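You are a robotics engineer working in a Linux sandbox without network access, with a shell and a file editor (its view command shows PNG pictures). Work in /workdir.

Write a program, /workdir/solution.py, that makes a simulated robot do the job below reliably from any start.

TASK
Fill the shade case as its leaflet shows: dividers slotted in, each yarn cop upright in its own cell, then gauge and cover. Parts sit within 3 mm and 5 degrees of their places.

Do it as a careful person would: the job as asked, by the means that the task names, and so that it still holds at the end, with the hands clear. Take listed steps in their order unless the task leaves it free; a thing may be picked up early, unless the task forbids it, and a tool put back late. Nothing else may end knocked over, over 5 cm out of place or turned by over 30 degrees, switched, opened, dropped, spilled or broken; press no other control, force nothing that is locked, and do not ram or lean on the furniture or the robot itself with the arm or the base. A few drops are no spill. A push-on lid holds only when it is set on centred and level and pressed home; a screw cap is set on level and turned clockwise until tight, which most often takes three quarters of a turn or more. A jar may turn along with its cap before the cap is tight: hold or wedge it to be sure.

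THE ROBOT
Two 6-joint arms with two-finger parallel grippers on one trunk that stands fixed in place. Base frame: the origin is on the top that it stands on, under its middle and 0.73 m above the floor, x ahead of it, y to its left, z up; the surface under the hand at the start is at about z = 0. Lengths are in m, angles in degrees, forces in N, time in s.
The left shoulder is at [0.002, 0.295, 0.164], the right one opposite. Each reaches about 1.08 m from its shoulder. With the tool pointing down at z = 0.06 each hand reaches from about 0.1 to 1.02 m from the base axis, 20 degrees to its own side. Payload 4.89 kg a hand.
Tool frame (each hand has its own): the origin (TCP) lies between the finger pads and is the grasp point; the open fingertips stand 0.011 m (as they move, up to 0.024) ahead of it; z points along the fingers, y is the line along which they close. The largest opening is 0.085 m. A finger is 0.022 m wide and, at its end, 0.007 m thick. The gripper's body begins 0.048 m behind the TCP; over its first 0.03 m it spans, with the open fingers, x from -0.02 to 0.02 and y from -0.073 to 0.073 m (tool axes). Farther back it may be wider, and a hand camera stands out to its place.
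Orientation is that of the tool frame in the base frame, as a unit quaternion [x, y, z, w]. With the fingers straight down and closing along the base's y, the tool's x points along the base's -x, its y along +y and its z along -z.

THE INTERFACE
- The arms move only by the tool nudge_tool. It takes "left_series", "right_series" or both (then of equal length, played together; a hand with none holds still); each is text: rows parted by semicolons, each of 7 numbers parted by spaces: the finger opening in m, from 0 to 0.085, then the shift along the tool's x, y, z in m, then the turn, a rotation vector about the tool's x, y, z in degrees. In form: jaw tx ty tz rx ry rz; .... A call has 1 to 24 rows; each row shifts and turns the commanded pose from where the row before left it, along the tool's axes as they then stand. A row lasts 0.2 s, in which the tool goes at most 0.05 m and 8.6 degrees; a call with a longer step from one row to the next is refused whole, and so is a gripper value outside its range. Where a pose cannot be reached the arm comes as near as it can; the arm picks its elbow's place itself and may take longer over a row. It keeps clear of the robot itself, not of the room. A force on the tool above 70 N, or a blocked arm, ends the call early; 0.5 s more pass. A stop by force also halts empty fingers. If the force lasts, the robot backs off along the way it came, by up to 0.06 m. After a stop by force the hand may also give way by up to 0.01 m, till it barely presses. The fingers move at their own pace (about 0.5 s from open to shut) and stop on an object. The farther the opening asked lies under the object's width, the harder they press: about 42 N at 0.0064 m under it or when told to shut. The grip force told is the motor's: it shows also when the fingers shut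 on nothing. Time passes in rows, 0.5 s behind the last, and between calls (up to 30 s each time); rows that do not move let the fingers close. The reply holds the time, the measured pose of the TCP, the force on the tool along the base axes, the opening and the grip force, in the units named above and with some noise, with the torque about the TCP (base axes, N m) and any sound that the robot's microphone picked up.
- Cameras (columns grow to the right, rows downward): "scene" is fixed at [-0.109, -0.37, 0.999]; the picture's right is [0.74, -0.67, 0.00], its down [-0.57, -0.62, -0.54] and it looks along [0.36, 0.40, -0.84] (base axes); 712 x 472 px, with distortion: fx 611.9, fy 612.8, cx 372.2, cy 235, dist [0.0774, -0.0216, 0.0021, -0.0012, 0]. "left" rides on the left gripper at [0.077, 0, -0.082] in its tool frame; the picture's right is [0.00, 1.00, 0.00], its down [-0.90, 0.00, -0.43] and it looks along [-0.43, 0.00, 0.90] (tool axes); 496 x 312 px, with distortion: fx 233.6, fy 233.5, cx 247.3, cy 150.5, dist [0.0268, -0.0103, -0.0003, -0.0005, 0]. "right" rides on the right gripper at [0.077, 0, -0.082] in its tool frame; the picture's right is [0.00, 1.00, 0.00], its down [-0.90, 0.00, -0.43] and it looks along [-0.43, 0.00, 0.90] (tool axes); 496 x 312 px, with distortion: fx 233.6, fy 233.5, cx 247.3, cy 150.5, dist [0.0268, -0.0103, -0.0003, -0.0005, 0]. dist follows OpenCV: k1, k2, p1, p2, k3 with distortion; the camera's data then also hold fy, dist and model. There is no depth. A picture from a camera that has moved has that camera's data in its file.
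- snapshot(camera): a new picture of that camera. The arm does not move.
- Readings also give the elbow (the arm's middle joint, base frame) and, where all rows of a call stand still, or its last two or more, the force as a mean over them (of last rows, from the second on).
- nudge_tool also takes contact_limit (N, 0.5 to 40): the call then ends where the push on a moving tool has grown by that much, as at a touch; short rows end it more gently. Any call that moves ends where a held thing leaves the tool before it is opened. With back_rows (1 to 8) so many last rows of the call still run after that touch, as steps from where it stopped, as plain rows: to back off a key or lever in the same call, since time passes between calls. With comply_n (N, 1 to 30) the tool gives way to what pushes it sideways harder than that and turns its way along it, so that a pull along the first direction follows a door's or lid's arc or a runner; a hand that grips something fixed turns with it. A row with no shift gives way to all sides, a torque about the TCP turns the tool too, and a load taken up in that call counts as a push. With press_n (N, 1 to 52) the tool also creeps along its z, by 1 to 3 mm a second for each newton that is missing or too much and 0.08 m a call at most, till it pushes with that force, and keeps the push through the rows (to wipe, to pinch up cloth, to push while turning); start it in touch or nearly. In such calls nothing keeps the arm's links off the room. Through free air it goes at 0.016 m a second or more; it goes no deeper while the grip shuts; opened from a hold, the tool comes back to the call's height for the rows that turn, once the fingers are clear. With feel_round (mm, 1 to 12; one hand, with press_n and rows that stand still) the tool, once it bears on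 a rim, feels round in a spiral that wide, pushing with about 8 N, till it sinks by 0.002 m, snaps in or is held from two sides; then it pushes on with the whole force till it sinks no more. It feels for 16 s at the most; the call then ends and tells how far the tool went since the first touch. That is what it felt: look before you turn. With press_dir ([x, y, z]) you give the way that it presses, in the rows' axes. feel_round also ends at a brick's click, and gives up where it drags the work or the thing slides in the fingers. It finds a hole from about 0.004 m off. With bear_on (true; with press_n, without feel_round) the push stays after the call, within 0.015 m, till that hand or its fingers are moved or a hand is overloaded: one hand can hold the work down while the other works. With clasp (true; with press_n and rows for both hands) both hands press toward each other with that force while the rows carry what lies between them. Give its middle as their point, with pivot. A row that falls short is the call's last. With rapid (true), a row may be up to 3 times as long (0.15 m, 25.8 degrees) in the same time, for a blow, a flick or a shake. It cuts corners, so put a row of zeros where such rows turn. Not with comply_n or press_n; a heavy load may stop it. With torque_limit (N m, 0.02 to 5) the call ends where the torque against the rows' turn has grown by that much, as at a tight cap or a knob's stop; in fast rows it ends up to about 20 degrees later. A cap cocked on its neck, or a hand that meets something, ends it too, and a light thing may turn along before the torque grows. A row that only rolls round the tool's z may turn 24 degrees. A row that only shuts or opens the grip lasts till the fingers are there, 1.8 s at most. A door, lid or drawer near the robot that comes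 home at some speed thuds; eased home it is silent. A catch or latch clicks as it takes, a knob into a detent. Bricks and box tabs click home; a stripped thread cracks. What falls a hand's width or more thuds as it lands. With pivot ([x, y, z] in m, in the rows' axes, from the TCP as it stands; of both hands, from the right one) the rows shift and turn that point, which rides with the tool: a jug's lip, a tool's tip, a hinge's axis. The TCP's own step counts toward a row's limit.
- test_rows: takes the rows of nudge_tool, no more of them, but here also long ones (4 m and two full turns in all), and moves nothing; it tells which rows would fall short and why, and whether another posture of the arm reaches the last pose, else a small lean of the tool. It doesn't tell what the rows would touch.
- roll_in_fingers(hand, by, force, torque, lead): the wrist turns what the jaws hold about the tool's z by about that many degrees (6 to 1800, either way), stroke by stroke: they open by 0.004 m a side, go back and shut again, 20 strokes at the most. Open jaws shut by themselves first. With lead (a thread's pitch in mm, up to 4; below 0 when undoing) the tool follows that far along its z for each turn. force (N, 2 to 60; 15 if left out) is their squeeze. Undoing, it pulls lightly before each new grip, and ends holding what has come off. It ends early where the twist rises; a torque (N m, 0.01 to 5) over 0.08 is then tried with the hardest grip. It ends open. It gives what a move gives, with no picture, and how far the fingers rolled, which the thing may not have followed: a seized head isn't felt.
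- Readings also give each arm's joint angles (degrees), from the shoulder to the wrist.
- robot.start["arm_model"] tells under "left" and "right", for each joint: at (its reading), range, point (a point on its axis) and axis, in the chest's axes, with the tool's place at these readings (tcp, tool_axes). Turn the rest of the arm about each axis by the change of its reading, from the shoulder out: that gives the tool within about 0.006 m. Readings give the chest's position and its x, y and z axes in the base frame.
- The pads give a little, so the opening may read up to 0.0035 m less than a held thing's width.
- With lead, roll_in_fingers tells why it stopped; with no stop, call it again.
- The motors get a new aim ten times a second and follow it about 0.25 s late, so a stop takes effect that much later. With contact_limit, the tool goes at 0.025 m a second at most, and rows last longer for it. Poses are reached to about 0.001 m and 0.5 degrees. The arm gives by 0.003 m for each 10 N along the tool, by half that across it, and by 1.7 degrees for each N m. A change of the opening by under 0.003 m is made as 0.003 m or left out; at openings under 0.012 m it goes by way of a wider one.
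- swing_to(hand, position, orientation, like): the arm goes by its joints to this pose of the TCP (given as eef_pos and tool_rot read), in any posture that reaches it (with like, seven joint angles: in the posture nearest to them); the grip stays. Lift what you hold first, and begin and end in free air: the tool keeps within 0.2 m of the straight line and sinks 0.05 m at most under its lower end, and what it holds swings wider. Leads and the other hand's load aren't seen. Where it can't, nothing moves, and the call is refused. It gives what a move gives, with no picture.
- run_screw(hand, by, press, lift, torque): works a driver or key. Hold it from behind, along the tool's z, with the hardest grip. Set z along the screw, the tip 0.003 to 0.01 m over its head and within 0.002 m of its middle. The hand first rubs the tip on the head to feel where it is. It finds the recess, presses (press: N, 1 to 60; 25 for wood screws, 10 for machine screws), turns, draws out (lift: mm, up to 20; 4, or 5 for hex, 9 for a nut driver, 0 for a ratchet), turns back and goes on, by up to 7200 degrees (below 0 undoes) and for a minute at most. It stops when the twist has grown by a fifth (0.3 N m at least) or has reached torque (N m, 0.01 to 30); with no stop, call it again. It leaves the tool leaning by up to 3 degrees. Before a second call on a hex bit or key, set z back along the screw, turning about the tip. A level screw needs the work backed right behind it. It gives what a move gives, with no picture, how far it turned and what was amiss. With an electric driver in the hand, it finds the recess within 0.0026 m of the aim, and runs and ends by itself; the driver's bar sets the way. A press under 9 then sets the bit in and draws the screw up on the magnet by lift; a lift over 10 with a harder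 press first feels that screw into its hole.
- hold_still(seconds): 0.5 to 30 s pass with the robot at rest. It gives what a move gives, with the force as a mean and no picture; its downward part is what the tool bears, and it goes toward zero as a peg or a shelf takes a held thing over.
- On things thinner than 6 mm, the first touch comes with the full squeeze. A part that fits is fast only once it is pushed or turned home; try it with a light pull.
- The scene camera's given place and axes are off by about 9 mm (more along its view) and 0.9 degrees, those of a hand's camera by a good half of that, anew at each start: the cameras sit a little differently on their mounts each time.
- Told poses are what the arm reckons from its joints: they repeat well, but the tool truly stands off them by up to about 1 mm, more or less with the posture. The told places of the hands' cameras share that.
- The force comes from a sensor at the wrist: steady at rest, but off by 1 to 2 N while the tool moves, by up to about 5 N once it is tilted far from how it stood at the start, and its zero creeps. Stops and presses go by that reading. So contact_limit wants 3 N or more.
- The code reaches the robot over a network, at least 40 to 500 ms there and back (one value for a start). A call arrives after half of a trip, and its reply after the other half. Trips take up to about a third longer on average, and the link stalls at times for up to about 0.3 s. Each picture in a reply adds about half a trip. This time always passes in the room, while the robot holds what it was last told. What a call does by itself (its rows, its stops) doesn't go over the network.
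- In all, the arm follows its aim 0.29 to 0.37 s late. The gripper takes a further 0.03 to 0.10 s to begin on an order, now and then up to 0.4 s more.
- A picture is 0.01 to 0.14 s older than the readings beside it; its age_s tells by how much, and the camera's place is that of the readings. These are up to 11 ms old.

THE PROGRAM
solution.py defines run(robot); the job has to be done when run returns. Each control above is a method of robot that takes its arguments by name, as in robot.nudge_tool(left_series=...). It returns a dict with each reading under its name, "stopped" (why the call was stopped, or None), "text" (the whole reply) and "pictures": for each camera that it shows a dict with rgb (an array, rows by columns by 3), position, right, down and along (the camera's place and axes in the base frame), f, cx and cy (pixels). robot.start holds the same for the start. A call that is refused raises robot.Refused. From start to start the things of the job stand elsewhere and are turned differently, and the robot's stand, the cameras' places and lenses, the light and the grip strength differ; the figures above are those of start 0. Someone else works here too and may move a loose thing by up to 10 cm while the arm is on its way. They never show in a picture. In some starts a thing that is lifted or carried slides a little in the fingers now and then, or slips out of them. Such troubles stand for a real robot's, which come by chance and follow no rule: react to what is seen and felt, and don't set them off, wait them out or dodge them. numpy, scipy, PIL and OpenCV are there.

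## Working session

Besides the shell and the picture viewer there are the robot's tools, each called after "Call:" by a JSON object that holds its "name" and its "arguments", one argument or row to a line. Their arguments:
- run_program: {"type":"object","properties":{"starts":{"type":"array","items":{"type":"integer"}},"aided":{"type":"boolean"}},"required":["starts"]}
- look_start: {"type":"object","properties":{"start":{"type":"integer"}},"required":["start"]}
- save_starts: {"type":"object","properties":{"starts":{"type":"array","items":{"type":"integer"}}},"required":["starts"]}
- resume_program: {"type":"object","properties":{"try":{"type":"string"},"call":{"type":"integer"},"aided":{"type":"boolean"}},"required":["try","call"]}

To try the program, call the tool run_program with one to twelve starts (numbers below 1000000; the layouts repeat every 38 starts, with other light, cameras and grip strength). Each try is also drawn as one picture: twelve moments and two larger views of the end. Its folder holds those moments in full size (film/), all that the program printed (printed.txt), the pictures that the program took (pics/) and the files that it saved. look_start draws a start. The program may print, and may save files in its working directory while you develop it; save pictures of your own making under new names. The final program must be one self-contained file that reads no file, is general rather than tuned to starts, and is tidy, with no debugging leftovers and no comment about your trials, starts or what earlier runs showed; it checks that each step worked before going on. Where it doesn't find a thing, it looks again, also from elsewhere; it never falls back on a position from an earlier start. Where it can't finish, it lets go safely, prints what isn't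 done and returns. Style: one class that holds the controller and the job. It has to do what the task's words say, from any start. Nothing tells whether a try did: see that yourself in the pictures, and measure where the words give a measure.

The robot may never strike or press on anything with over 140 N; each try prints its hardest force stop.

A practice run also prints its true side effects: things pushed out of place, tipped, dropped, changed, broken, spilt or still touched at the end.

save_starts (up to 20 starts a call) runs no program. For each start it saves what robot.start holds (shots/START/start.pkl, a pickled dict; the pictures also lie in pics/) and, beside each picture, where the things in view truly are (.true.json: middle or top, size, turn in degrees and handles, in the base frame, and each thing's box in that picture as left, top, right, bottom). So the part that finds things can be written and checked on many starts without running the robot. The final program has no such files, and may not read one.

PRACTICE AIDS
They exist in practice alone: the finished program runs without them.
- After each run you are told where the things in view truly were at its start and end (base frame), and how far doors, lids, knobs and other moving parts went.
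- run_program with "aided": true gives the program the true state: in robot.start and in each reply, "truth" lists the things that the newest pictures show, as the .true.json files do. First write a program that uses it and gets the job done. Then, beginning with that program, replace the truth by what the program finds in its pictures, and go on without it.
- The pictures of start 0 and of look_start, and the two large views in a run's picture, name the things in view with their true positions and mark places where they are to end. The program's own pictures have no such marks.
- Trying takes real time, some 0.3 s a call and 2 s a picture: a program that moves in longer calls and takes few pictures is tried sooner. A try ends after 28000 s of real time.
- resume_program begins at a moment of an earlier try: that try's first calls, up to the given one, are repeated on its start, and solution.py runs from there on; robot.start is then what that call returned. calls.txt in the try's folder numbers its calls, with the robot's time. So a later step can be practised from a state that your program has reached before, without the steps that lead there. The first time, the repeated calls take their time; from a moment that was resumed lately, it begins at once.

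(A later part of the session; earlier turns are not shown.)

Call:
{"name": "run_program", "arguments": {
  "starts": [152,153,154,155,156,157,158,159,160,161,162,163],
  "aided": true
}}

```text
start 152: the program ran to its end; ended at 1566 s after 730 calls; force stops 0; side effects: none; picture: runs/038_start152/film.png
truly, at the start (base frame, m): long divider middle [0.225, 0.37, 0.026], turned -90.0 degrees; long divider middle [0.275, 0.37, 0.026], turned -90.0 degrees; short divider middle [0.42, -0.07, 0.026], turned 0.0 degrees; short divider middle [0.42, -0.11, 0.026], turned 0.0 degrees; short divider middle [0.42, -0.15, 0.026], turned 0.0 degrees; red yarn cop middle [0.402, -0.405, 0.018], turned -1.0 degrees; pink yarn cop middle [0.202, -0.013, 0.044], turned 88.0 degrees; orange yarn cop middle [0.491, -0.263, 0.044], turned -149.0 degrees; yellow yarn cop middle [0.434, -0.221, 0.044], turned -90.0 degrees; green yarn cop middle [0.28, -0.339, 0.044], turned 48.0 degrees; teal yarn cop middle [0.375, -0.276, 0.044], turned -100.0 degrees; blue yarn cop middle [0.296, -0.084, 0.044], turned 159.0 degrees; purple yarn cop middle [0.229, -0.272, 0.044], turned 177.0 degrees; white yarn cop middle [0.524, 0.003, 0.044], turned 31.0 degrees; grey yarn cop middle [0.298, -0.157, 0.044], turned -118.0 degrees; brown yarn cop middle [0.498, -0.203, 0.044], turned -12.0 degrees
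truly, at the end (base frame, m): long divider middle [0.329, 0.089, 0.032], turned -90.0 degrees; long divider middle [0.379, 0.089, 0.032], turned -90.0 degrees; short divider middle [0.354, 0.09, 0.032], turned 0.0 degrees; short divider middle [0.354, 0.04, 0.032], turned 0.0 degrees; short divider middle [0.354, 0.139, 0.032], turned 0.0 degrees; red yarn cop middle [0.405, 0.164, 0.052], turned -169.0 degrees; pink yarn cop middle [0.404, 0.114, 0.052], turned 72.0 degrees; orange yarn cop middle [0.405, 0.064, 0.052], turned -160.0 degrees; yellow yarn cop middle [0.404, 0.015, 0.052], turned -68.0 degrees; green yarn cop middle [0.354, 0.164, 0.052], turned 151.0 degrees; teal yarn cop middle [0.355, 0.114, 0.052], turned -62.0 degrees; blue yarn cop middle [0.354, 0.064, 0.052], turned 170.0 degrees; purple yarn cop middle [0.354, 0.015, 0.052], turned 176.0 degrees; white yarn cop middle [0.305, 0.163, 0.052], turned 36.0 degrees; grey yarn cop middle [0.304, 0.114, 0.052], turned -93.0 degrees; brown yarn cop middle [0.304, 0.064, 0.052], turned 37.0 degrees
The case is filled and covered.

start 153: the program ran to its end; ended at 1361 s after 682 calls; force stops 0; side effects: none; picture: runs/038_start153/film.png
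truly, at the start (base frame, m): long divider middle [0.225, 0.32, 0.026], turned -90.0 degrees; long divider middle [0.275, 0.32, 0.026], turned -90.0 degrees; short divider middle [0.42, -0.12, 0.026], turned 0.0 degrees; short divider middle [0.42, -0.16, 0.026], turned 0.0 degrees; short divider middle [0.42, -0.2, 0.026], turned 0.0 degrees; red yarn cop middle [0.208, -0.449, 0.018], turned 176.0 degrees; pink yarn cop middle [0.194, -0.108, 0.044], turned 149.0 degrees; orange yarn cop middle [0.286, -0.258, 0.044], turned 82.0 degrees; yellow yarn cop middle [0.434, -0.271, 0.044], turned -90.0 degrees; green yarn cop middle [0.122, -0.18, 0.018], turned -94.0 degrees; teal yarn cop middle [0.321, -0.442, 0.018], turned -180.0 degrees; blue yarn cop middle [0.257, -0.338, 0.044], turned 41.0 degrees; purple yarn cop middle [0.391, -0.453, 0.018], turned 2.0 degrees; white yarn cop middle [0.504, -0.273, 0.044], turned -14.0 degrees; grey yarn cop middle [0.382, -0.272, 0.044], turned -78.0 degrees; brown yarn cop middle [0.264, -0.177, 0.044], turned 16.0 degrees
truly, at the end (base frame, m): long divider middle [0.329, 0.04, 0.032], turned -90.0 degrees; long divider middle [0.379, 0.04, 0.032], turned -90.0 degrees; short divider middle [0.354, 0.04, 0.032], turned 0.0 degrees; short divider middle [0.354, -0.01, 0.032], turned 0.0 degrees; short divider middle [0.354, 0.09, 0.032], turned 0.0 degrees; red yarn cop middle [0.406, 0.116, 0.052], turned -104.0 degrees; pink yarn cop middle [0.405, 0.065, 0.052], turned -105.0 degrees; orange yarn cop middle [0.404, 0.015, 0.052], turned 90.0 degrees; yellow yarn cop middle [0.404, -0.035, 0.052], turned -101.0 degrees; green yarn cop middle [0.355, 0.114, 0.052], turned -161.0 degrees; teal yarn cop middle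 [0.355, 0.065, 0.052], turned 10.0 degrees; blue yarn cop middle [0.355, 0.014, 0.052], turned -163.0 degrees; purple yarn cop middle [0.355, -0.035, 0.052], turned 124.0 degrees; white yarn cop middle [0.305, 0.116, 0.052], turned 25.0 degrees; grey yarn cop middle [0.304, 0.065, 0.052], turned -40.0 degrees; brown yarn cop middle [0.304, 0.015, 0.052], turned 16.0 degrees
The case is filled and covered.

start 154: the program ran to its end; ended at 1568 s after 727 calls; force stops 0; side effects: none; picture: runs/038_start154/film.png
truly, at the start (base frame, m): long divider middle [0.225, 0.32, 0.026], turned -90.0 degrees; long divider middle [0.275, 0.32, 0.026], turned -90.0 degrees; short divider middle [0.42, -0.12, 0.026], turned 0.0 degrees; short divider middle [0.42, -0.16, 0.026], turned 0.0 degrees; short divider middle [0.42, -0.2, 0.026], turned 0.0 degrees; red yarn cop middle [0.493, -0.072, 0.044], turned 53.0 degrees; pink yarn cop middle [0.415, -0.253, 0.044], turned -74.0 degrees; yellow yarn cop middle [0.443, -0.446, 0.018], turned -3.0 degrees; green yarn cop middle [0.274, -0.258, 0.044], turned -61.0 degrees; teal yarn cop middle [0.505, -0.366, 0.044], turned -175.0 degrees; blue yarn cop middle [0.354, -0.277, 0.044], turned 109.0 degrees; purple yarn cop middle [0.124, -0.018, 0.018], turned 91.0 degrees; white yarn cop middle [0.227, -0.125, 0.044], turned 161.0 degrees; grey yarn cop middle [0.207, 0.127, 0.044], turned 106.0 degrees; brown yarn cop middle [0.492, -0.26, 0.044], turned -23.0 degrees; black yarn cop middle [0.191, -0.25, 0.044], turned -45.0 degrees
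truly, at the end (base frame, m): long divider middle [0.329, 0.039, 0.032], turned -90.0 degrees; long divider middle [0.379, 0.04, 0.032], turned -90.0 degrees; short divider middle [0.354, 0.09, 0.032], turned 0.0 degrees; short divider middle [0.354, -0.011, 0.032], turned 0.0 degrees; short divider middle [0.355, 0.04, 0.032], turned 0.0 degrees; red yarn cop middle [0.405, 0.114, 0.052], turned 88.0 degrees; pink yarn cop middle [0.405, 0.064, 0.052], turned -64.0 degrees; orange yarn cop middle [0.404, 0.014, 0.052], turned 48.0 degrees; yellow yarn cop middle [0.405, -0.036, 0.052], turned 93.0 degrees; green yarn cop middle [0.354, 0.114, 0.052], turned -113.0 degrees; teal yarn cop middle [0.355, 0.064, 0.052], turned -34.0 degrees; blue yarn cop middle [0.354, 0.015, 0.052], turned 92.0 degrees; purple yarn cop middle [0.354, -0.035, 0.052], turned -64.0 degrees; white yarn cop middle [0.304, 0.114, 0.052], turned 165.0 degrees; grey yarn cop middle [0.304, 0.063, 0.052], turned 115.0 degrees; brown yarn cop middle [0.305, 0.014, 0.052], turned 39.0 degrees
The case is filled and covered.

start 155: the program ran to its end; ended at 1528 s after 777 calls; force stops 0; side effects: none; picture: runs/038_start155/film.png
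truly, at the start (base frame, m): long divider middle [0.225, 0.32, 0.026], turned -90.0 degrees; long divider middle [0.275, 0.32, 0.026], turned -90.0 degrees; short divider middle [0.42, -0.12, 0.026], turned 0.0 degrees; short divider middle [0.42, -0.16, 0.026], turned 0.0 degrees; short divider middle [0.42, -0.2, 0.026], turned 0.0 degrees; red yarn cop middle [0.459, -0.45, 0.018], turned -1.0 degrees; pink yarn cop middle [0.135, -0.006, 0.018], turned -91.0 degrees; orange yarn cop middle [0.53, -0.16, 0.044], turned -176.0 degrees; yellow yarn cop middle [0.317, -0.442, 0.018], turned -2.0 degrees; green yarn cop middle [0.537, -0.272, 0.044], turned 175.0 degrees; teal yarn cop middle [0.328, -0.275, 0.044], turned -113.0 degrees; blue yarn cop middle [0.187, -0.128, 0.044], turned 0.0 degrees; white yarn cop middle [0.467, -0.284, 0.044], turned 176.0 degrees; grey yarn cop middle [0.294, -0.192, 0.044], turned 26.0 degrees; brown yarn cop middle [0.238, -0.28, 0.044], turned -133.0 degrees; black yarn cop middle [0.221, -0.445, 0.018], turned 178.0 degrees
truly, at the end (base frame, m): long divider middle [0.329, 0.039, 0.032], turned -90.0 degrees; long divider middle [0.379, 0.04, 0.032], turned -90.0 degrees; short divider middle [0.354, -0.011, 0.032], turned 0.0 degrees; short divider middle [0.354, 0.09, 0.032], turned 0.0 degrees; short divider middle [0.354, 0.04, 0.032], turned 0.0 degrees; red yarn cop middle [0.405, 0.114, 0.052], turned -34.0 degrees; pink yarn cop middle [0.404, 0.065, 0.052], turned -68.0 degrees; orange yarn cop middle [0.405, 0.013, 0.052], turned -170.0 degrees; yellow yarn cop middle [0.406, -0.036, 0.052], turned -177.0 degrees; green yarn cop middle [0.354, 0.115, 0.052], turned -148.0 degrees; teal yarn cop middle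 [0.354, 0.066, 0.052], turned -100.0 degrees; blue yarn cop middle [0.355, 0.014, 0.052], turned 108.0 degrees; purple yarn cop middle [0.356, -0.036, 0.052], turned -41.0 degrees; white yarn cop middle [0.305, 0.114, 0.052], turned -131.0 degrees; grey yarn cop middle [0.305, 0.065, 0.052], turned 67.0 degrees; brown yarn cop middle [0.305, 0.014, 0.052], turned -48.0 degrees
The case is filled and covered.

start 156: the program ran to its end; ended at 1317 s after 711 calls; force stops 0; side effects: none; picture: runs/038_start156/film.png
truly, at the start (base frame, m): long divider middle [0.176, 0.27, 0.026], turned -90.0 degrees; long divider middle [0.226, 0.27, 0.026], turned -90.0 degrees; short divider middle [0.371, -0.17, 0.026], turned 0.0 degrees; short divider middle [0.371, -0.21, 0.026], turned 0.0 degrees; short divider middle [0.371, -0.25, 0.026], turned 0.0 degrees; red yarn cop middle [0.075, -0.178, 0.018], turned 88.0 degrees; pink yarn cop middle [0.265, -0.503, 0.018], turned -178.0 degrees; orange yarn cop middle [0.463, -0.423, 0.044], turned -115.0 degrees; yellow yarn cop middle [0.477, -0.299, 0.044], turned -1.0 degrees; green yarn cop middle [0.188, -0.276, 0.044], turned 81.0 degrees; teal yarn cop middle [0.482, -0.065, 0.044], turned 169.0 degrees; blue yarn cop middle [0.319, -0.317, 0.044], turned 44.0 degrees; purple yarn cop middle [0.143, -0.094, 0.044], turned -47.0 degrees; white yarn cop middle [0.202, -0.19, 0.044], turned 27.0 degrees; grey yarn cop middle [0.15, -0.028, 0.044], turned 162.0 degrees; brown yarn cop middle [0.339, -0.492, 0.018], turned 179.0 degrees
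truly, at the end (base frame, m): long divider middle [0.28, -0.01, 0.032], turned -90.0 degrees; long divider middle [0.33, -0.01, 0.032], turned -90.0 degrees; short divider middle [0.305, 0.04, 0.032], turned 0.0 degrees; short divider middle [0.305, -0.009, 0.032], turned 0.0 degrees; short divider middle [0.305, -0.06, 0.032], turned 0.0 degrees; red yarn cop middle [0.355, 0.065, 0.052], turned 122.0 degrees; pink yarn cop middle [0.356, 0.016, 0.052], turned -59.0 degrees; orange yarn cop middle [0.355, -0.034, 0.052], turned -34.0 degrees; yellow yarn cop middle [0.355, -0.085, 0.052], turned 65.0 degrees; green yarn cop middle [0.306, 0.065, 0.052], turned -153.0 degrees; teal yarn cop middle [0.306, 0.015, 0.052], turned -171.0 degrees; blue yarn cop middle [0.305, -0.035, 0.052], turned 95.0 degrees; purple yarn cop middle [0.306, -0.085, 0.052], turned -46.0 degrees; white yarn cop middle [0.255, 0.066, 0.052], turned 33.0 degrees; grey yarn cop middle [0.256, 0.015, 0.052], turned 165.0 degrees; brown yarn cop middle [0.256, -0.034, 0.052], turned 20.0 degrees
The case is filled and covered.

start 157: the program ran to its end; ended at 1266 s after 706 calls; force stops 0; side effects: none; picture: runs/038_start157/film.png
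truly, at the start (base frame, m): long divider middle [0.176, 0.27, 0.026], turned -90.0 degrees; long divider middle [0.226, 0.27, 0.026], turned -90.0 degrees; short divider middle [0.371, -0.17, 0.026], turned 0.0 degrees; short divider middle [0.371, -0.21, 0.026], turned 0.0 degrees; short divider middle [0.371, -0.25, 0.026], turned 0.0 degrees; red yarn cop middle [0.422, -0.495, 0.018], turned -2.0 degrees; pink yarn cop middle [0.142, 0.032, 0.044], turned 47.0 degrees; orange yarn cop middle [0.249, -0.253, 0.044], turned -90.0 degrees; yellow yarn cop middle [0.464, -0.101, 0.044], turned 157.0 degrees; green yarn cop middle [0.075, -0.195, 0.018], turned 93.0 degrees; blue yarn cop middle [0.168, -0.032, 0.044], turned 177.0 degrees; purple yarn cop middle [0.479, -0.287, 0.044], turned 104.0 degrees; white yarn cop middle [0.376, -0.408, 0.044], turned -104.0 degrees; grey yarn cop middle [0.193, -0.207, 0.044], turned -52.0 degrees; brown yarn cop middle [0.163, -0.126, 0.044], turned 89.0 degrees; black yarn cop middle [0.155, -0.291, 0.044], turned 96.0 degrees
truly, at the end (base frame, m): long divider middle [0.281, -0.01, 0.032], turned -90.0 degrees; long divider middle [0.331, -0.01, 0.032], turned -90.0 degrees; short divider middle [0.305, -0.01, 0.032], turned 0.0 degrees; short divider middle [0.306, 0.04, 0.032], turned 0.0 degrees; short divider middle [0.306, -0.06, 0.032], turned 0.0 degrees; red yarn cop middle [0.357, 0.066, 0.052], turned 146.0 degrees; pink yarn cop middle [0.356, 0.015, 0.052], turned 10.0 degrees; orange yarn cop middle [0.356, -0.035, 0.052], turned -30.0 degrees; yellow yarn cop middle [0.356, -0.085, 0.052], turned 172.0 degrees; green yarn cop middle [0.306, 0.066, 0.052], turned -102.0 degrees; teal yarn cop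 middle [0.306, 0.015, 0.052], turned -113.0 degrees; blue yarn cop middle [0.307, -0.036, 0.052], turned 159.0 degrees; purple yarn cop middle [0.307, -0.085, 0.052], turned 180.0 degrees; white yarn cop middle [0.256, 0.066, 0.052], turned -102.0 degrees; grey yarn cop middle [0.256, 0.016, 0.052], turned -25.0 degrees; brown yarn cop middle [0.256, -0.035, 0.052], turned 107.0 degrees
The case is filled and covered.

start 158: the program ran to its end; ended at 1549 s after 747 calls; force stops 0; side effects: none; picture: runs/038_start158/film.png
truly, at the start (base frame, m): long divider middle [0.225, 0.32, 0.026], turned -90.0 degrees; long divider middle [0.275, 0.32, 0.026], turned -90.0 degrees; short divider middle [0.42, -0.12, 0.026], turned 0.0 degrees; short divider middle [0.42, -0.16, 0.026], turned 0.0 degrees; short divider middle [0.42, -0.2, 0.026], turned 0.0 degrees; red yarn cop middle [0.407, -0.388, 0.044], turned -89.0 degrees; pink yarn cop middle [0.243, -0.188, 0.044], turned 62.0 degrees; orange yarn cop middle [0.132, 0.043, 0.018], turned 88.0 degrees; yellow yarn cop middle [0.534, -0.026, 0.044], turned -176.0 degrees; green yarn cop middle [0.164, -0.371, 0.038], turned 99.0 degrees; teal yarn cop middle [0.527, -0.152, 0.044], turned -4.0 degrees; blue yarn cop middle [0.2, -0.05, 0.044], turned -40.0 degrees; purple yarn cop middle [0.523, -0.288, 0.044], turned -154.0 degrees; white yarn cop middle [0.204, -0.126, 0.044], turned 147.0 degrees; grey yarn cop middle [0.411, -0.236, 0.044], turned 170.0 degrees; brown yarn cop middle [0.525, -0.352, 0.044], turned 105.0 degrees
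truly, at the end (base frame, m): long divider middle [0.38, 0.04, 0.032], turned -90.0 degrees; long divider middle [0.331, 0.04, 0.032], turned -90.0 degrees; short divider middle [0.355, 0.04, 0.032], turned 0.0 degrees; short divider middle [0.355, 0.09, 0.032], turned 0.0 degrees; short divider middle [0.356, -0.01, 0.032], turned 0.0 degrees; red yarn cop middle [0.406, 0.115, 0.052], turned -25.0 degrees; pink yarn cop middle [0.405, 0.066, 0.052], turned 54.0 degrees; orange yarn cop middle [0.406, 0.016, 0.052], turned 75.0 degrees; yellow yarn cop middle [0.405, -0.035, 0.052], turned -164.0 degrees; green yarn cop middle [0.356, 0.115, 0.052], turned -115.0 degrees; teal yarn cop middle [0.355, 0.066, 0.052], turned 34.0 degrees; blue yarn cop middle [0.355, 0.015, 0.052], turned -70.0 degrees; purple yarn cop middle [0.355, -0.035, 0.052], turned -153.0 degrees; white yarn cop middle [0.306, 0.116, 0.052], turned 64.0 degrees; grey yarn cop middle [0.305, 0.066, 0.052], turned 177.0 degrees; brown yarn cop middle [0.305, 0.015, 0.052], turned -168.0 degrees
The case is filled and covered.

start 159: the program ran to its end; ended at 1816 s after 964 calls; force stops 0; side effects: none; picture: runs/038_start159/film.png
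truly, at the start (base frame, m): long divider middle [0.225, 0.32, 0.026], turned -90.0 degrees; long divider middle [0.275, 0.32, 0.026], turned -90.0 degrees; short divider middle [0.42, -0.12, 0.026], turned 0.0 degrees; short divider middle [0.42, -0.16, 0.026], turned 0.0 degrees; short divider middle [0.42, -0.2, 0.026], turned 0.0 degrees; red yarn cop middle [0.283, -0.307, 0.044], turned 36.0 degrees; pink yarn cop middle [0.125, -0.07, 0.018], turned 86.0 degrees; orange yarn cop middle [0.297, -0.155, 0.044], turned -50.0 degrees; yellow yarn cop middle [0.129, -0.201, 0.018], turned 87.0 degrees; green yarn cop middle [0.426, -0.361, 0.044], turned -84.0 degrees; teal yarn cop middle [0.305, -0.389, 0.044], turned 12.0 degrees; blue yarn cop middle [0.554, -0.219, 0.044], turned -95.0 degrees; purple yarn cop middle [0.207, -0.345, 0.044], turned 142.0 degrees; white yarn cop middle [0.547, -0.284, 0.044], turned 36.0 degrees; grey yarn cop middle [0.5, -0.006, 0.044], turned 147.0 degrees; brown yarn cop middle [0.374, -0.307, 0.044], turned 85.0 degrees
truly, at the end (base frame, m): long divider middle [0.33, 0.04, 0.032], turned 90.0 degrees; long divider middle [0.38, 0.04, 0.032], turned -90.0 degrees; short divider middle [0.354, 0.04, 0.032], turned 0.0 degrees; short divider middle [0.354, 0.09, 0.032], turned 0.0 degrees; short divider middle [0.354, -0.01, 0.032], turned 0.0 degrees; red yarn cop middle [0.405, 0.115, 0.052], turned 64.0 degrees; pink yarn cop middle [0.405, 0.065, 0.052], turned -103.0 degrees; orange yarn cop middle [0.405, 0.015, 0.052], turned -71.0 degrees; yellow yarn cop middle [0.405, -0.034, 0.052], turned -125.0 degrees; green yarn cop middle [0.355, 0.116, 0.052], turned -69.0 degrees; teal yarn cop middle [0.355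, 0.065, 0.052], turned 145.0 degrees; blue yarn cop middle [0.355, 0.016, 0.052], turned -90.0 degrees; purple yarn cop middle [0.355, -0.034, 0.052], turned -77.0 degrees; white yarn cop middle [0.305, 0.116, 0.052], turned 105.0 degrees; grey yarn cop middle [0.305, 0.065, 0.052], turned -169.0 degrees; brown yarn cop middle [0.304, 0.016, 0.052], turned 131.0 degrees
The case is filled and covered.

start 160: the program ran to its end; ended at 1533 s after 827 calls; force stops 0; side effects: none; picture: runs/038_start160/film.png
truly, at the start (base frame, m): long divider middle [0.225, 0.37, 0.026], turned -90.0 degrees; long divider middle [0.275, 0.37, 0.026], turned -90.0 degrees; short divider middle [0.42, -0.07, 0.026], turned 0.0 degrees; short divider middle [0.42, -0.11, 0.026], turned 0.0 degrees; short divider middle [0.42, -0.15, 0.026], turned 0.0 degrees; red yarn cop middle [0.296, -0.242, 0.044], turned 140.0 degrees; pink yarn cop middle [0.187, -0.06, 0.044], turned -147.0 degrees; orange yarn cop middle [0.132, 0.086, 0.018], turned -89.0 degrees; yellow yarn cop middle [0.273, -0.398, 0.018], turned -1.0 degrees; green yarn cop middle [0.361, -0.277, 0.044], turned 144.0 degrees; teal yarn cop middle [0.5, -0.312, 0.044], turned 113.0 degrees; blue yarn cop middle [0.495, -0.194, 0.044], turned 58.0 degrees; purple yarn cop middle [0.355, -0.396, 0.018], turned 2.0 degrees; white yarn cop middle [0.434, -0.289, 0.044], turned -90.0 degrees; grey yarn cop middle [0.255, -0.062, 0.044], turned -173.0 degrees; brown yarn cop middle [0.42, -0.2, 0.044], turned 17.0 degrees
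truly, at the end (base frame, m): long divider middle [0.329, 0.09, 0.032], turned -90.0 degrees; long divider middle [0.379, 0.09, 0.032], turned -90.0 degrees; short divider middle [0.354, 0.04, 0.032], turned 0.0 degrees; short divider middle [0.354, 0.09, 0.032], turned 0.0 degrees; short divider middle [0.355, 0.14, 0.032], turned 0.0 degrees; red yarn cop middle [0.405, 0.165, 0.052], turned 158.0 degrees; pink yarn cop middle [0.405, 0.116, 0.052], turned -44.0 degrees; orange yarn cop middle [0.405, 0.065, 0.052], turned -153.0 degrees; yellow yarn cop middle [0.405, 0.015, 0.052], turned -169.0 degrees; green yarn cop middle [0.354, 0.165, 0.052], turned 168.0 degrees; teal yarn cop middle [0.354, 0.115, 0.052], turned 156.0 degrees; blue yarn cop middle [0.355, 0.066, 0.052], turned 81.0 degrees; purple yarn cop middle [0.356, 0.014, 0.052], turned 164.0 degrees; white yarn cop middle [0.305, 0.165, 0.052], turned -11.0 degrees; grey yarn cop middle [0.305, 0.115, 0.052], turned 110.0 degrees; brown yarn cop middle [0.304, 0.066, 0.052], turned 32.0 degrees
The case is filled and covered.

start 161: the program ran to its end; ended at 1689 s after 751 calls; force stops 0; side effects: none; picture: runs/038_start161/film.png
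truly, at the start (base frame, m): long divider middle [0.225, 0.32, 0.026], turned -90.0 degrees; long divider middle [0.275, 0.32, 0.026], turned -90.0 degrees; short divider middle [0.42, -0.12, 0.026], turned 0.0 degrees; short divider middle [0.42, -0.16, 0.026], turned 0.0 degrees; short divider middle [0.42, -0.2, 0.026], turned 0.0 degrees; red yarn cop middle [0.214, -0.199, 0.044], turned -171.0 degrees; pink yarn cop middle [0.131, 0.024, 0.018], turned 92.0 degrees; orange yarn cop middle [0.288, -0.106, 0.044], turned -2.0 degrees; yellow yarn cop middle [0.4, -0.444, 0.018], turned 1.0 degrees; green yarn cop middle [0.47, -0.276, 0.044], turned 0.0 degrees; teal yarn cop middle [0.409, -0.28, 0.044], turned 24.0 degrees; blue yarn cop middle [0.128, -0.067, 0.018], turned 94.0 degrees; purple yarn cop middle [0.525, -0.375, 0.044], turned 66.0 degrees; white yarn cop middle [0.434, -0.339, 0.044], turned -90.0 degrees; grey yarn cop middle [0.52, -0.076, 0.044], turned 28.0 degrees; brown yarn cop middle [0.337, -0.35, 0.044], turned -78.0 degrees
truly, at the end (base frame, m): long divider middle [0.329, 0.04, 0.032], turned -90.0 degrees; long divider middle [0.379, 0.04, 0.032], turned -90.0 degrees; short divider middle [0.354, 0.09, 0.032], turned 0.0 degrees; short divider middle [0.354, 0.04, 0.032], turned 0.0 degrees; short divider middle [0.354, -0.01, 0.032], turned 0.0 degrees; red yarn cop middle [0.404, 0.115, 0.052], turned 127.0 degrees; pink yarn cop middle [0.404, 0.065, 0.052], turned 4.0 degrees; orange yarn cop middle [0.405, 0.015, 0.052], turned 26.0 degrees; yellow yarn cop middle [0.405, -0.035, 0.052], turned 169.0 degrees; green yarn cop middle [0.354, 0.115, 0.052], turned 41.0 degrees; teal yarn cop middle [0.354, 0.064,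 0.052], turned 82.0 degrees; blue yarn cop middle [0.354, 0.015, 0.052], turned -130.0 degrees; purple yarn cop middle [0.354, -0.035, 0.052], turned 78.0 degrees; white yarn cop middle [0.304, 0.115, 0.052], turned -12.0 degrees; grey yarn cop middle [0.305, 0.066, 0.052], turned 61.0 degrees; brown yarn cop middle [0.304, 0.015, 0.052], turned -46.0 degrees
The case is filled and covered.

start 162: the program ran to its end; ended at 1321 s after 720 calls; force stops 0; side effects: none; picture: runs/038_start162/film.png
truly, at the start (base frame, m): long divider middle [0.225, 0.32, 0.026], turned -90.0 degrees; long divider middle [0.275, 0.32, 0.026], turned -90.0 degrees; short divider middle [0.42, -0.12, 0.026], turned 0.0 degrees; short divider middle [0.42, -0.16, 0.026], turned 0.0 degrees; short divider middle [0.42, -0.2, 0.026], turned 0.0 degrees; red yarn cop middle [0.507, -0.366, 0.044], turned -40.0 degrees; pink yarn cop middle [0.443, -0.361, 0.044], turned -120.0 degrees; orange yarn cop middle [0.251, -0.333, 0.044], turned 78.0 degrees; yellow yarn cop middle [0.315, -0.331, 0.044], turned -150.0 degrees; green yarn cop middle [0.248, -0.448, 0.018], turned -4.0 degrees; teal yarn cop middle [0.482, -0.243, 0.044], turned 33.0 degrees; blue yarn cop middle [0.125, -0.227, 0.018], turned 95.0 degrees; purple yarn cop middle [0.418, -0.265, 0.044], turned -46.0 degrees; white yarn cop middle [0.549, -0.221, 0.044], turned -96.0 degrees; grey yarn cop middle [0.517, 0.094, 0.044], turned -106.0 degrees; brown yarn cop middle [0.186, -0.147, 0.044], turned 40.0 degrees
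truly, at the end (base frame, m): long divider middle [0.329, 0.04, 0.032], turned -90.0 degrees; long divider middle [0.379, 0.04, 0.032], turned -90.0 degrees; short divider middle [0.354, 0.04, 0.032], turned 0.0 degrees; short divider middle [0.354, -0.01, 0.032], turned 0.0 degrees; short divider middle [0.355, 0.09, 0.032], turned 0.0 degrees; red yarn cop middle [0.404, 0.114, 0.052], turned -12.0 degrees; pink yarn cop middle [0.405, 0.065, 0.052], turned -63.0 degrees; orange yarn cop middle [0.405, 0.015, 0.052], turned -18.0 degrees; yellow yarn cop middle [0.405, -0.036, 0.052], turned -100.0 degrees; green yarn cop middle [0.355, 0.115, 0.052], turned 121.0 degrees; teal yarn cop middle [0.355, 0.065, 0.052], turned 109.0 degrees; blue yarn cop middle [0.355, 0.015, 0.052], turned -101.0 degrees; purple yarn cop middle [0.354, -0.035, 0.052], turned -47.0 degrees; white yarn cop middle [0.305, 0.115, 0.052], turned -80.0 degrees; grey yarn cop middle [0.305, 0.066, 0.052], turned -106.0 degrees; brown yarn cop middle [0.304, 0.015, 0.052], turned 14.0 degrees
The case is filled and covered.

start 163: the program ran to its end; ended at 1432 s after 752 calls; force stops 0; side effects: none; picture: runs/038_start163/film.png
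truly, at the start (base frame, m): long divider middle [0.225, 0.27, 0.026], turned -90.0 degrees; long divider middle [0.275, 0.27, 0.026], turned -90.0 degrees; short divider middle [0.42, -0.17, 0.026], turned 0.0 degrees; short divider middle [0.42, -0.21, 0.026], turned 0.0 degrees; short divider middle [0.42, -0.25, 0.026], turned 0.0 degrees; red yarn cop middle [0.402, -0.498, 0.018], turned 178.0 degrees; pink yarn cop middle [0.292, -0.257, 0.044], turned 75.0 degrees; orange yarn cop middle [0.497, -0.392, 0.044], turned 41.0 degrees; yellow yarn cop middle [0.217, -0.246, 0.044], turned 19.0 degrees; green yarn cop middle [0.228, -0.496, 0.018], turned 179.0 degrees; teal yarn cop middle [0.133, -0.066, 0.018], turned -91.0 degrees; blue yarn cop middle [0.519, -0.285, 0.044], turned 3.0 degrees; purple yarn cop middle [0.323, -0.346, 0.044], turned 145.0 degrees; white yarn cop middle [0.514, -0.113, 0.044], turned -99.0 degrees; brown yarn cop middle [0.209, -0.384, 0.044], turned -36.0 degrees; black yarn cop middle [0.39, -0.296, 0.044], turned 75.0 degrees
truly, at the end (base frame, m): long divider middle [0.329, -0.011, 0.032], turned -90.0 degrees; long divider middle [0.379, -0.011, 0.032], turned -90.0 degrees; short divider middle [0.354, 0.039, 0.032], turned 0.0 degrees; short divider middle [0.354, -0.01, 0.032], turned 0.0 degrees; short divider middle [0.354, -0.06, 0.032], turned 0.0 degrees; red yarn cop middle [0.404, 0.064, 0.052], turned -117.0 degrees; pink yarn cop middle [0.404, 0.014, 0.052], turned 121.0 degrees; orange yarn cop middle [0.405, -0.036, 0.052], turned 73.0 degrees; yellow yarn cop middle [0.405, -0.086, 0.052], turned 5.0 degrees; green yarn cop middle [0.354, 0.064, 0.052], turned -55.0 degrees; teal yarn cop middle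 [0.355, 0.015, 0.052], turned 118.0 degrees; blue yarn cop middle [0.355, -0.036, 0.052], turned 63.0 degrees; purple yarn cop middle [0.355, -0.086, 0.052], turned -176.0 degrees; white yarn cop middle [0.304, 0.064, 0.052], turned -87.0 degrees; grey yarn cop middle [0.305, 0.015, 0.052], turned 124.0 degrees; brown yarn cop middle [0.304, -0.035, 0.052], turned 92.0 degrees
The case is filled and covered.
```

```bash
cd /workdir/dev; python dg.py '038_*' | grep -v 'grip v.* True' | grep -v 'STOP\|SHORT.*held thing\|pick None\|MEASURE\|(x[0-9])\|^AUDIT' | cut -c1-200
```

```text
== 038_start152
[367 orange cop: GONE yellow cop
[375 801s] identify v43-45 cpu0 missing: [] yellow cop [418. -159.4 43.5] z1.00
[730 1566s] END []
== 038_start153
[682 1361s] END []
== 038_start154
[622 gauge: pinch grey cop 135 False
[727 1568s] END []
== 038_start155
[565 black cop: confirm v64  False sh0.51/55 moved [0. 0. 0.]
[575 1124s] identify v65-67 cpu0 missing: [] black cop [220.9 -445.3 18. ] z0.00
[777 1528s] END []
== 038_start156
[711 1317s] END []
== 038_start157
[313 556s] LOST red cop w28.8 at [421.9 -494.3 92.5]
[321 567s] identify v37-39 cpu0 missing: [] red cop [422.1 -495.4 18. ] z0.00
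[706 1266s] END []
== 038_start158
[45 106s] identify v10-20 cpu18 missing: ['white cop']
[84 224s] identify v28-34 cpu1 missing: [] white cop [204. -126.4 43.5] z1.00
[632 1298s] LOST gauge w0.0 at [330.6 338.5 127.5]
[654 1348s] FALLEN v87-95 gauge ['m0.46', 'm0.59', 'c0.03'] [331.3 340.1 28.9] cpu6
[747 1548s] END []
== 038_start159
[100 front long div: slot False calls 51 [-0.7 -2.3 10.8]
[100 front long div: LEVEL [-0. 0. -1.4]
[100 front long div: slot False calls 56 [0.8 -5.2 20.8]
[100 front long div: LEVEL [-0. -0. -0.2]
[256 504s] FALLEN v28-36 front long divider ['m0.60', 'm0.64', 'c0.14'] [296.2 203.7 24.6] err[-0.8 0.7 0.6] tilt0/1 cpu8
[964 1816s] END []
== 038_start160
[101 front long div: slot False calls 49 [-1.1 0.7 7.6]
[101 front long div: LEVEL [-0.1 -0. 7.9]
[218 415s] LOST left short divider w0.0 at [419. -149.7 99.2]
[239 454s] FALLEN v29-37 left short divider ['m0.63', 'm0.47', 'c0.15'] [414.7 -149.8 25.3] err[-0.3 0.2 -0.7] tilt0/1 cpu9
[827 1533s] END []
== 038_start161
[751 1689s] END []
== 038_start162
[162 306s] LOST left short divider w0.0 at [419. -199.6 120.6]
[183 349s] FALLEN v28-36 left short divider ['m0.64', 'm0.72', 'c0.15'] [419.5 -200.9 24.9] err[0.5 -0.9 -1.1] tilt0/2 cpu10
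[720 1321s] END []
== 038_start163
[356 pink cop: confirm v40  False sh0.00/69 moved [0. 0. 0.] err[-32.8 -71.2 -0.5] tilt0/0
[365 683s] identify v41-43 cpu0 missing: [] pink cop [323.1 -186.2 43.5] z1.00
[752 1432s] END []
```

```bash
cd /workdir/runs; awk '/PLAN front long/{f=1} /PLAN left short/{f=0} f' 038_start159/log.txt | cut -c1-150 | awk '!/^      \./{print; next} {n++; if (n<=112) print}' | sed 's/  */ /g' | head -170
```

```text
[100 207s] PLAN front long divider [225.1 320.8 25.5] ['right home lean0 cost0.3'] cpu0.2
 confirm v24 front long divider True sh0.94/68 moved [-1.3 -0.7 -0.2] err[-1.2 0.1 -0.7] tilt0/0
 pick right w3.9 lean-0
 grip v25 True sh0.82/33 [0.5 0.2 0. ] -0.0 err[-0.9 -0.5 -0.9] tilt0/0
 . [-6. 0. 0. 0. 12.] is [-5.2 -1. 0.4 0.6 11. ] load [ 0.2 0. -0.1 -0. -0.1]
 . [-6. 0. 0. -1.3 10.7] is [-5.3 0. 1.4 -0.5 9.9] load [ 0.1 0. -0.2 -0.1 0.1]
 . [-6. 0. 0. -2.6 9.4] is [-5.4 0.1 1.5 -1.6 8.8] load [ 0.5 0.1 -0. -0.5 0.4]
 . [-6. 0. 0. -3.9 8.1] is [-5.4 0.2 1.6 -2.9 7.5] load [ 0.3 0.1 -0.1 -0.1 0.1]
 . [-3. 0. 0. -3.9 8.1] is [-3.4 -0.6 0.7 -2.6 7.8] load [ 0.2 -0. -0.1 -0.3 0. ]
 . [-1.9 0. 0. -3.9 8.1] is [-2.2 -0.6 0.7 -2.8 7.6] load [ 0. 0. -0.1 -0.3 -0. ]
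 . [-0.8 0. 0. -3.9 8.1] is [-1.3 -0.2 1.1 -2.8 7.6] load [ 0. 0.2 -0.1 -0.1 -0. ]
 . [ 0.3 0. 0. -3.9 8.1] is [-0.2 -0.2 1.1 -3.1 7.3] load [ 0. 0.2 -0.1 -0.1 -0.2]
 . [ 1.4 0. 0. -3.9 8.1] is [ 0.6 0.1 1.4 -3.1 7.3] load [-0.1 0.1 -0.1 0.1 -0.3]
 . [ 2.5 0. 0. -3.9 8.1] is [ 1.9 -0.6 0.7 -3.1 7.3] load [-0.3 0.4 -0.1 -0.1 -0.1]
 . [ 3.6 0. 0. -3.9 8.1] is [ 2.6 -0.4 0.9 -3.2 7.2] load [-0.4 0. -0.2 -0.1 -0.4]
 . [ 4.7 0. 0. -3.9 8.1] is [ 3. -0.3 1. -3.4 7.6] load [-2.8 -0.2 -0.1 0.5 -0.4]
 . [ 4.7 2.5 0. -3.9 8.1] is [ 3.1 0.9 0.8 -3.9 8.5] load [-4.2 -2.8 -0.2 1.1 -0.6]
 . [ 4.7 -2.5 0. -3.9 8.1] is [ 3.4 -0.9 1.2 -4. 9. ] load [-5. 1.9 0. 0.2 -0.1]
 . [ 4.7 0. 0. -3.9 8.1] is [ 3.3 -0.4 0.7 -4.2 8.5] load [-4.6 -0.3 -0.2 -0.2 0.7]
 . [ 4.7 4. 0. -3.9 8.1] is [ 3.5 1.9 0.1 -3.8 8. ] load [-3.9 -4.7 -0.3 0.9 -0.2]
 . [ 4.7 -4. 0. -3.9 8.1] is [ 3.5 -2.1 0.6 -3.7 7. ] load [-2.7 4.2 -0.1 0.2 -0.2]
 . [ 4.7 -0.4 0. -3.9 8.1] is [ 3.2 -0.5 0.5 -4. 8.4] load [-4. -1. -0. 0.7 -0. ]
 . [ 3.9 -0.4 0. -3.9 0. ] is [ 3.3 -0.4 1. -4. -0.9] load [-2.6 -0.2 -0.2 1. -0.3]
 . [ 3.7 -0.4 0. -3.9 -1.3] is [ 3.1 -0.1 1.2 -3.9 -1.1] load [ 0.4 -0. -0.1 -0.4 1.9]
 . [ 3.7 -0.4 0. -3.9 -2.6] is [ 3.1 -0.2 1.1 -4. -1.2] load [ 0.8 0. -0.1 0. 1.9]
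 . [ 3.7 -0.4 0. -3.9 -3.9] is [ 2.3 -0.7 0.9 -3.4 -2.7] load [ 1.1 -0.2 0.1 -0.2 2.4]
 . [ 3.7 -0.4 0. -6.9 -6.9] is [ 2.2 -0.4 0.9 -7. -6.3] load [ 1.1 -0. -0.2 -0.4 2.6]
 . [ 3.7 -0.4 0. -9.9 -9.9] is [ 2.4 -0.4 0.9 -9.6 -8.9] load [ 1.1 0.1 -0.1 -0.1 2.4]
 . [ 3.7 -0.4 0. -12.9 -12.9] is [ 2.4 -0.6 0.7 -12.9 -12.2] load [ 1.1 0.1 -0.1 -0.3 2.6]
 . [ 3.7 -0.4 0. -15.9 -15.9] is [ 2.3 -0.4 0.9 -15.8 -15.1] load [ 1.2 0.1 -0.2 -0.1 2.6]
 . [ 3.7 -0.4 0. -18.9 -18.9] is [ 2.5 -0.3 1. -18.9 -18.2] load [ 0.5 -0.2 -0.4 1. 2.9]
 . [ 3.7 -0.4 0. -21.9 -21.9] is [ 2.4 -0.4 0.9 -21.7 -21. ] load [ 1. -0.1 -0.3 1.7 3.1]
 . [ 3.7 -0.4 0. -24.9 -24.9] is [ 2.4 -0.4 0.9 -21.6 -21.4] load [ 2.1 -0. -0.1 7.7 5.9]
 . [ 3.8 -0.4 0. -24.9 -24.9] is [ 2.6 -0.3 1.1 -21.6 -21.7] load [-0.4 -0.9 -0.7 8.4 5.3]
 . [ 3.8 -0.5 -0. -24.9 -24.9] is [ 2.6 -0.3 1.1 -21.4 -22. ] load [ 2.3 -1. -0.7 8.7 5.5]
 . [ 4. -0.6 -0. -24.9 -24.9] is [ 2.8 -0.4 1. -21.4 -22.3] load [-2.6 0. 0.5 7.3 3.4]
 . [ 3.8 -0.6 -0. -24.9 -24.9] is [ 2.8 -0.4 0.9 -21.6 -22.5] load [ 1. -1. -0.3 7.3 3.9]
 . [ 3.8 -0.7 -0. -24.9 -24.9] is [ 2.6 -0.6 1. -21.7 -22.6] load [1. 0.4 0.5 6.5 4.3]
 . [ 3.8 -0.7 -0. -24.9 -24.9] is [ 2.7 -0.9 0.1 -21.9 -23.1] load [-1.5 -0.9 -1.2 7.2 3.7]
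 . [ 3.7 -0.8 -0.2 -24.9 -24.9] is [ 2.5 -0.8 0.2 -22. -23.2] load [-2.2 -0.5 -0.9 5.3 2.9]
 . [ 3.6 -0.8 -0.3 -24.9 -24.9] is [ 2.3 -1.2 -0.2 -22.3 -22.9] load [-2.3 -0.4 -0.9 5.4 3. ]
 slot False calls 51 [-0.7 -2.3 10.8]
 LEVEL [-0. 0. -1.4]
 grip v26 True sh0.94/34 [-1.8 -0.3 0.1] 0.0 err[-0.1 1.6 -2.4] tilt0/0
 . [-6. 0. 0. 0. 12.] is [-6. -0. -0.2 0.4 12. ] load [-0.1 0. 0. -0.5 0.3]
 . [-6. 0. 0. -1.3 10.7] is [-6.1 0.1 -0.1 -0.8 10.8] load [-0.1 0.3 0.1 -0. 0.1]
 . [-6. 0. 0. -2.6 9.4] is [-6.2 0.1 -0.1 -1.8 9.8] load [-0.2 0.4 0.2 0.2 -0.1]
 . [-6. 0. 0. -3.9 8.1] is [-6.3 0.1 -0.1 -2.9 8.7] load [-0.2 0.2 0.2 -0.2 0.2]
 . [-3. 0. 0. -3.9 8.1] is [-3.1 0.4 0.2 -2.8 8.8] load [-0.1 0.1 0.2 0.2 -0.1]
 . [-1.9 0. 0. -3.9 8.1] is [-2.3 0.6 0.4 -2.9 8.7] load [-0.3 0.1 0.2 0.2 -0.2]
 . [-0.8 0. 0. -3.9 8.1] is [-1. -0.3 -0.5 -3.1 8.5] load [-0.4 -0. 0.2 0.2 -0.1]
 . [ 0.3 0. 0. -3.9 8.1] is [-0.1 0. -0.2 -3.4 8.2] load [-0.4 0.1 0.1 0.1 -0.2]
 . [ 1.4 0. 0. -3.9 8.1] is [ 1. 0. -0.2 -3.3 8.3] load [-0.1 0.1 0.3 0.1 -0.1]
 . [ 2.5 0. 0. -3.9 8.1] is [ 2. -0.1 0. -3.7 7.9] load [-0.6 0.1 0.3 -0.1 0. ]
 . [ 3.6 0. 0. -3.9 8.1] is [ 2.1 0. 0.1 -3.6 8.6] load [-3.3 -0.2 0.3 0.1 0.2]
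 . [ 3.6 2.5 0. -3.9 8.1] is [ 2.7 1.8 -0.4 -2.3 8.2] load [-0.1 -1.6 0.1 0.6 -0.3]
 . [ 3.6 -2.5 0. -3.9 8.1] is [ 2.9 -1.7 -1. -2.7 7.8] load [-1.4 2.2 0.3 1.9 0.1]
 . [ 3.6 0. 0. -3.9 8.1] is [ 2.6 -0.7 -0. -2.6 7.9] load [-0.3 0.1 0.2 -0.2 -0.1]
 . [ 4.7 0. 0. -3.9 8.1] is [ 3. -0.4 0.3 -2.4 8.7] load [-2.6 -0.1 0.1 0.1 0.4]
 . [ 4.7 4. 0. -3.9 8.1] is [ 3.5 2.3 0.1 -2. 8.2] load [-3.5 -2.5 0.2 2.9 -0.3]
 . [ 4.7 -4. 0. -3.9 8.1] is [ 3.5 -2.4 -1.1 -2. 8.5] load [-2.9 3.7 0.2 2.9 -0.6]
 . [ 4.7 1. 0. -3.9 8.1] is [ 4.2 -0.9 -1.1 -2.5 7.7] load [ 0. -1.4 0.2 3.6 0. ]
 . [ 5.8 1. 0. -3.9 8.1] is [ 5.2 0. -0.4 -2.3 8.2] load [-1. -0.5 0.1 3.1 -0.6]
 . [ 6.9 1. 0. -3.9 8.1] is [ 5.9 0.3 -0.1 -2.5 8.5] load [-1.6 -0.5 0.1 3.8 -0.5]
 . [ 7.2 1. 0. -3.9 0. ] is [ 6.6 0.4 -0. -2.4 0.4] load [-0.4 0.2 0.2 0.6 0. ]
 . [ 7.2 1. 0. -3.9 -1.3] is [ 6.2 0. -0.4 -2.3 -1.8] load [ 0.3 0.1 0.1 0.9 -0.1]
 . [ 7.2 1. 0. -3.9 -2.6] is [ 6.2 0. -0.4 -2.3 -2.4] load [-0.6 -0.1 0.1 2.5 -0.1]
 . [ 7.2 1. 1.5 -3.9 -2.6] is [ 6.2 0. -0.4 -2.3 -2.4] load [-0.5 0.1 0.1 2.4 0. ]
 . [ 7.2 1. 1.5 -3.9 -2.6] is [ 6.3 0. -0.4 -2.4 -2.5] load [-0.5 -0. 0.1 2.3 0.1]
 . [ 7.2 1. -1.5 -3.9 -2.6] is [ 6.5 0.4 -1.8 -2.3 -2.9] load [-0.3 -0.4 0.1 1.1 0. ]
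 . [ 7.2 1. -1.5 -3.9 -2.6] is [ 6.4 0.4 -1.8 -2.3 -2.9] load [-0. -0.2 0.1 0.4 0.4]
 . [ 7.2 1. -1.5 -3.9 -3.9] is [ 6.5 0.5 -1.7 -2.4 -3.6] load [-0.7 -0. -0. 2.3 0.2]
 . [ 7.2 1. 2.5 -3.9 -3.9] is [ 6.3 0.8 1.5 -2.3 -3.5] load [ 0. -0.4 0.2 1.9 -0.1]
 . [ 7.2 1. 2.5 -3.9 -3.9] is [ 6.2 0.9 1.6 -2.3 -3.5] load [ 0.1 -0.2 0.1 1.4 0.2]
 . [ 7.2 1. 2.5 -6.9 -6.9] is [ 6.2 1. 1.7 -4. -5.8] load [-1. -0.7 0. 4.1 0.2]
 . [ 7.2 1. 2.5 -9.9 -9.9] is [ 5.7 1. 1.7 -7.4 -8.9] load [-2.4 0.1 0.2 4. 0.2]
 . [ 7. 1. 2.5 -12.9 -12.9] is [ 6.2 1. 1.4 -10.7 -11.9] load [-2.8 0.5 0.1 3.5 0.2]
 . [ 6.8 1. 2.5 -15.9 -15.9] is [ 5.9 1.1 1.8 -11.9 -13.4] load [ 0.5 -0.6 -0.2 7.3 2.5]
 . [ 6.8 1. 2.5 -15.9 -15.9] is [ 5.4 1.1 1.8 -12. -13.2] load [ 0.7 -0.5 -0.4 7.4 2.7]
 . [ 6.8 1. 2.5 -15.9 -15.9] is [ 5.4 1. 1.7 -12.4 -13. ] load [-1.8 -0.8 -0.4 7.3 2.4]
 . [ 6.7 0.9 2.5 -15.9 -15.9] is [ 5.3 0.8 2.1 -12.3 -13.2] load [-2.4 0.1 0.3 6.9 2.5]
 . [ 6.5 0.9 2.5 -15.9 -15.9] is [ 5.3 0.7 1.9 -12.2 -13.4] load [-2.4 -0.1 0.4 7. 2.3]
 . [ 6.3 0.9 2.5 -15.9 -15.9] is [ 5. 0.4 1.9 -12.3 -13.2] load [-0.5 0.8 0.3 6.7 2.9]
 . [ 6.3 0.9 2.5 -15.9 -15.9] is [ 5.1 0.3 1.8 -12.4 -13. ] load [-1.9 -0.9 -0.5 7.3 2.6]
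 . [ 6.2 0.9 2.5 -15.9 -15.9] is [ 5. 0.1 1.6 -12.4 -13. ] load [-1.6 -0.9 -0.4 7. 2.7]
 . [ 6.2 0.8 2.5 -15.9 -15.9] is [ 5.2 0.1 1.6 -12.1 -13. ] load [ 0.1 -0.7 -0.4 6.9 2.9]
 slot False calls 56 [ 0.8 -5.2 20.8]
 LEVEL [-0. -0. -0.2]
 grip v27 True sh0.66/35 [0.3 0. 0.1] 0.0 err[ 0.1 1. -2.6] tilt0/0
 down True [-0.2 1.3 -0.7]
[242 474s] identify v28-30 cpu0 missing: ['front long divider']
[256 504s] FALLEN v28-36 front long divider ['m0.60', 'm0.64', 'c0.14'] [296.2 203.7 24.6] err[-0.8 0.7 0.6] tilt0/1 cpu8
[256 504s] PLAN front long divider [296.2 203.7 24.6] ['right home lean0 cost0.5'] cpu0.3
 confirm v37 front long divider True sh0.64/96 moved [-0.5 1.1 -0. ] err[-1.2 1.8 0.6] tilt0/1
 pick right w3.9 lean0
 grip v38 True sh0.68/34 [-0. 0.1 0. ] 0.0 err[-1.1 1.8 0.5] tilt0/0
 . [-6. 0. 0. 0. 12.] is [-6.4 0.4 -0.2 0.1 11.9] load [ 0.2 -0. -0.1 -0.6 0.4]
 . [-6. 0. 0. -1.3 10.7] is [-6.5 0.8 0.2 -1.2 10.6] load [ 0.1 0.1 -0.1 0.1 -0.1]
 . [-6. 0. 0. -2.6 9.4] is [-6.3 0.7 0.1 -2.1 9.7] load [ 0.2 0.2 -0.1 -0.5 0.5]
 . [-6. 0. 0. -3.9 8.1] is [-6.3 0.8 0.2 -3.4 8.4] load [-0.1 0.1 -0. 0.2 -0.2]
 . [-3. 0. 0. -3.9 8.1] is [-4.3 -0.1 -0.7 -4.1 7.7] load [-0. 0.2 -0. -0.2 0.2]
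 . [-1.9 0. 0. -3.9 8.1] is [-3.5 0.2 -0.4 -4.1 7.7] load [-0.2 0.1 0. -0.1 0. ]
 . [-0.8 0. 0. -3.9 8.1] is [-2.3 0.1 -0.5 -4.3 7.5] load [-0.2 0.3 0. 0.1 -0.2]
 . [ 0.3 0. 0. -3.9 8.1] is [-1.4 0.4 -0.2 -4.1 7.7] load [-0.1 0.3 0.1 -0.2 -0. ]
 . [ 1.4 0. 0. -3.9 8.1] is [-1.1 0.6 0. -4.1 8.2] load [-2.6 -0.1 -0. -0.1 0. ]
 . [ 1.4 2.5 0. -3.9 8.1] is [-1.3 2.3 0.3 -4.5 9.2] load [-3.3 -0.8 0.1 0.4 -0.3]
 . [ 1.4 -2.5 0. -3.9 8.1] is [ 0.2 -1.6 -0.9 -4.2 8.1] load [-0.2 2.6 0. -0.1 0. ]
 . [ 1.4 0. 0. -3.9 8.1] is [ 0.1 -0.1 -0.2 -4.4 8.2] load [-0.2 -0.5 0. -0.3 0. ]
 . [ 2.5 0. 0. -3.9 8.1] is [ 0.9 0.1 -0.3 -4.6 7.7] load [-0.3 -0.4 0.1 -0.2 -0.1]
 . [ 3.6 0. 0. -3.9 8.1] is [ 1.7 0.3 -0.1 -4.9 8. ] load [-1.6 -0.4 0. 0.2 -0.2]
 . [ 4.7 0. 0. -3.9 8.1] is [ 1.8 0.3 -0.1 -4.9 8.6] load [-4. -0.5 -0. 0.2 -0. ]
 . [ 4.7 4. 0. -3.9 8.1] is [ 1.9 2.1 -1.1 -4.4 8.2] load [-3.4 -3.9 0.1 -0.2 0.3]
 . [ 4.7 -4. 0. -3.9 8.1] is [ 2. -2. -0.6 -4.5 8.7] load [-2.8 4.5 0. 0.4 0.1]
 . [ 4.7 0.4 0. -3.9 8.1] is [ 1.8 -0.7 -0.5 -4.5 8.7] load [-3.6 -0.9 0.1 -0. -0. ]
 . [ 3.9 0.4 0. -3.9 0. ] is [ 1.9 0.1 0. -4.5 -0.1] load [-2.3 -0. -0. 0.4 0.5]
 . [ 3.7 0.4 0. -3.9 -1.3] is [ 1.9 0.1 -0.5 -4.9 -2.2] load [-0.7 0.2 -0. -0. 0.2]
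 . [ 3.7 0.4 0. -3.9 -2.6] is [ 1.9 0.1 -0.5 -4.8 -2.1] load [-0.2 0.3 -0. -0.5 0.1]
 . [ 3.7 0.4 0. -3.9 -3.9] is [ 2. -0.3 -0.7 -4.9 -4.5] load [-1. 0.3 0. 0. 0.3]
 . [ 3.7 0.4 0. -6.9 -6.9] is [ 2.1 -0.3 -0.7 -8. -7.6] load [-0.1 0.2 0. -0.3 0.3]
 . [ 3.7 0.4 0. -9.9 -9.9] is [ 2.1 -0.2 -0.6 -11.1 -10.7] load [-0.2 0.2 -0.1 -0. 0.2]
 . [ 3.7 0.4 0. -12.9 -12.9] is [ 1.8 -0.3 -0.7 -14.1 -13.7] load [-0.1 0. -0.1 -0.5 0.6]
 . [ 3.7 0.4 0. -15.9 -15.9] is [ 1.7 -0.3 -0.7 -17.7 -17.3] load [-0.1 0. -0.1 -0.3 0.5]
 . [ 3.7 0.4 0. -18.9 -18.9] is [ 2. -0.2 -0.6 -20. -19.6] load [-0.1 0. -0.1 -0.3 0.2]
 . [ 3.7 0.4 0. -21.9 -21.9] is [ 1.8 -0.4 -0.8 -23.2 -22.8] load [-0.1 0. -0.2 -0.2 0.1]
 . [ 3.7 0.4 0. -24.9 -24.9] is [ 1.8 -0.3 -0.7 -26.5 -26.1] load [-0.1 0. -0.1 0. -0.1]
 . [ 3.7 0.4 0. -27.9 -27.9] is [ 1.8 -0.3 -0.7 -29. -28.6] load [ 0.2 0.2 -0.2 -0.1 0. ]
 . [ 3.7 0.4 0. -30.9 -30.9] is [ 1.7 -0.1 -0.7 -31. -31.5] load [-0.4 -0.1 -0.3 2.9 -0. ]
 . [ 3.7 0.4 0. -33.9 -33.9] is [ 1.7 -0.1 -0.7 -31.3 -31.8] load [ 1.6 -1.2 -0.9 7.4 3. ]
 slot True calls 38 [-0.4 -1.6 1.8]
 verify v39 front long divider True sh0.93/68 [-0.1 -1.4 -0.4] err[-0.1 1.9 -1.9] tilt0/0
```

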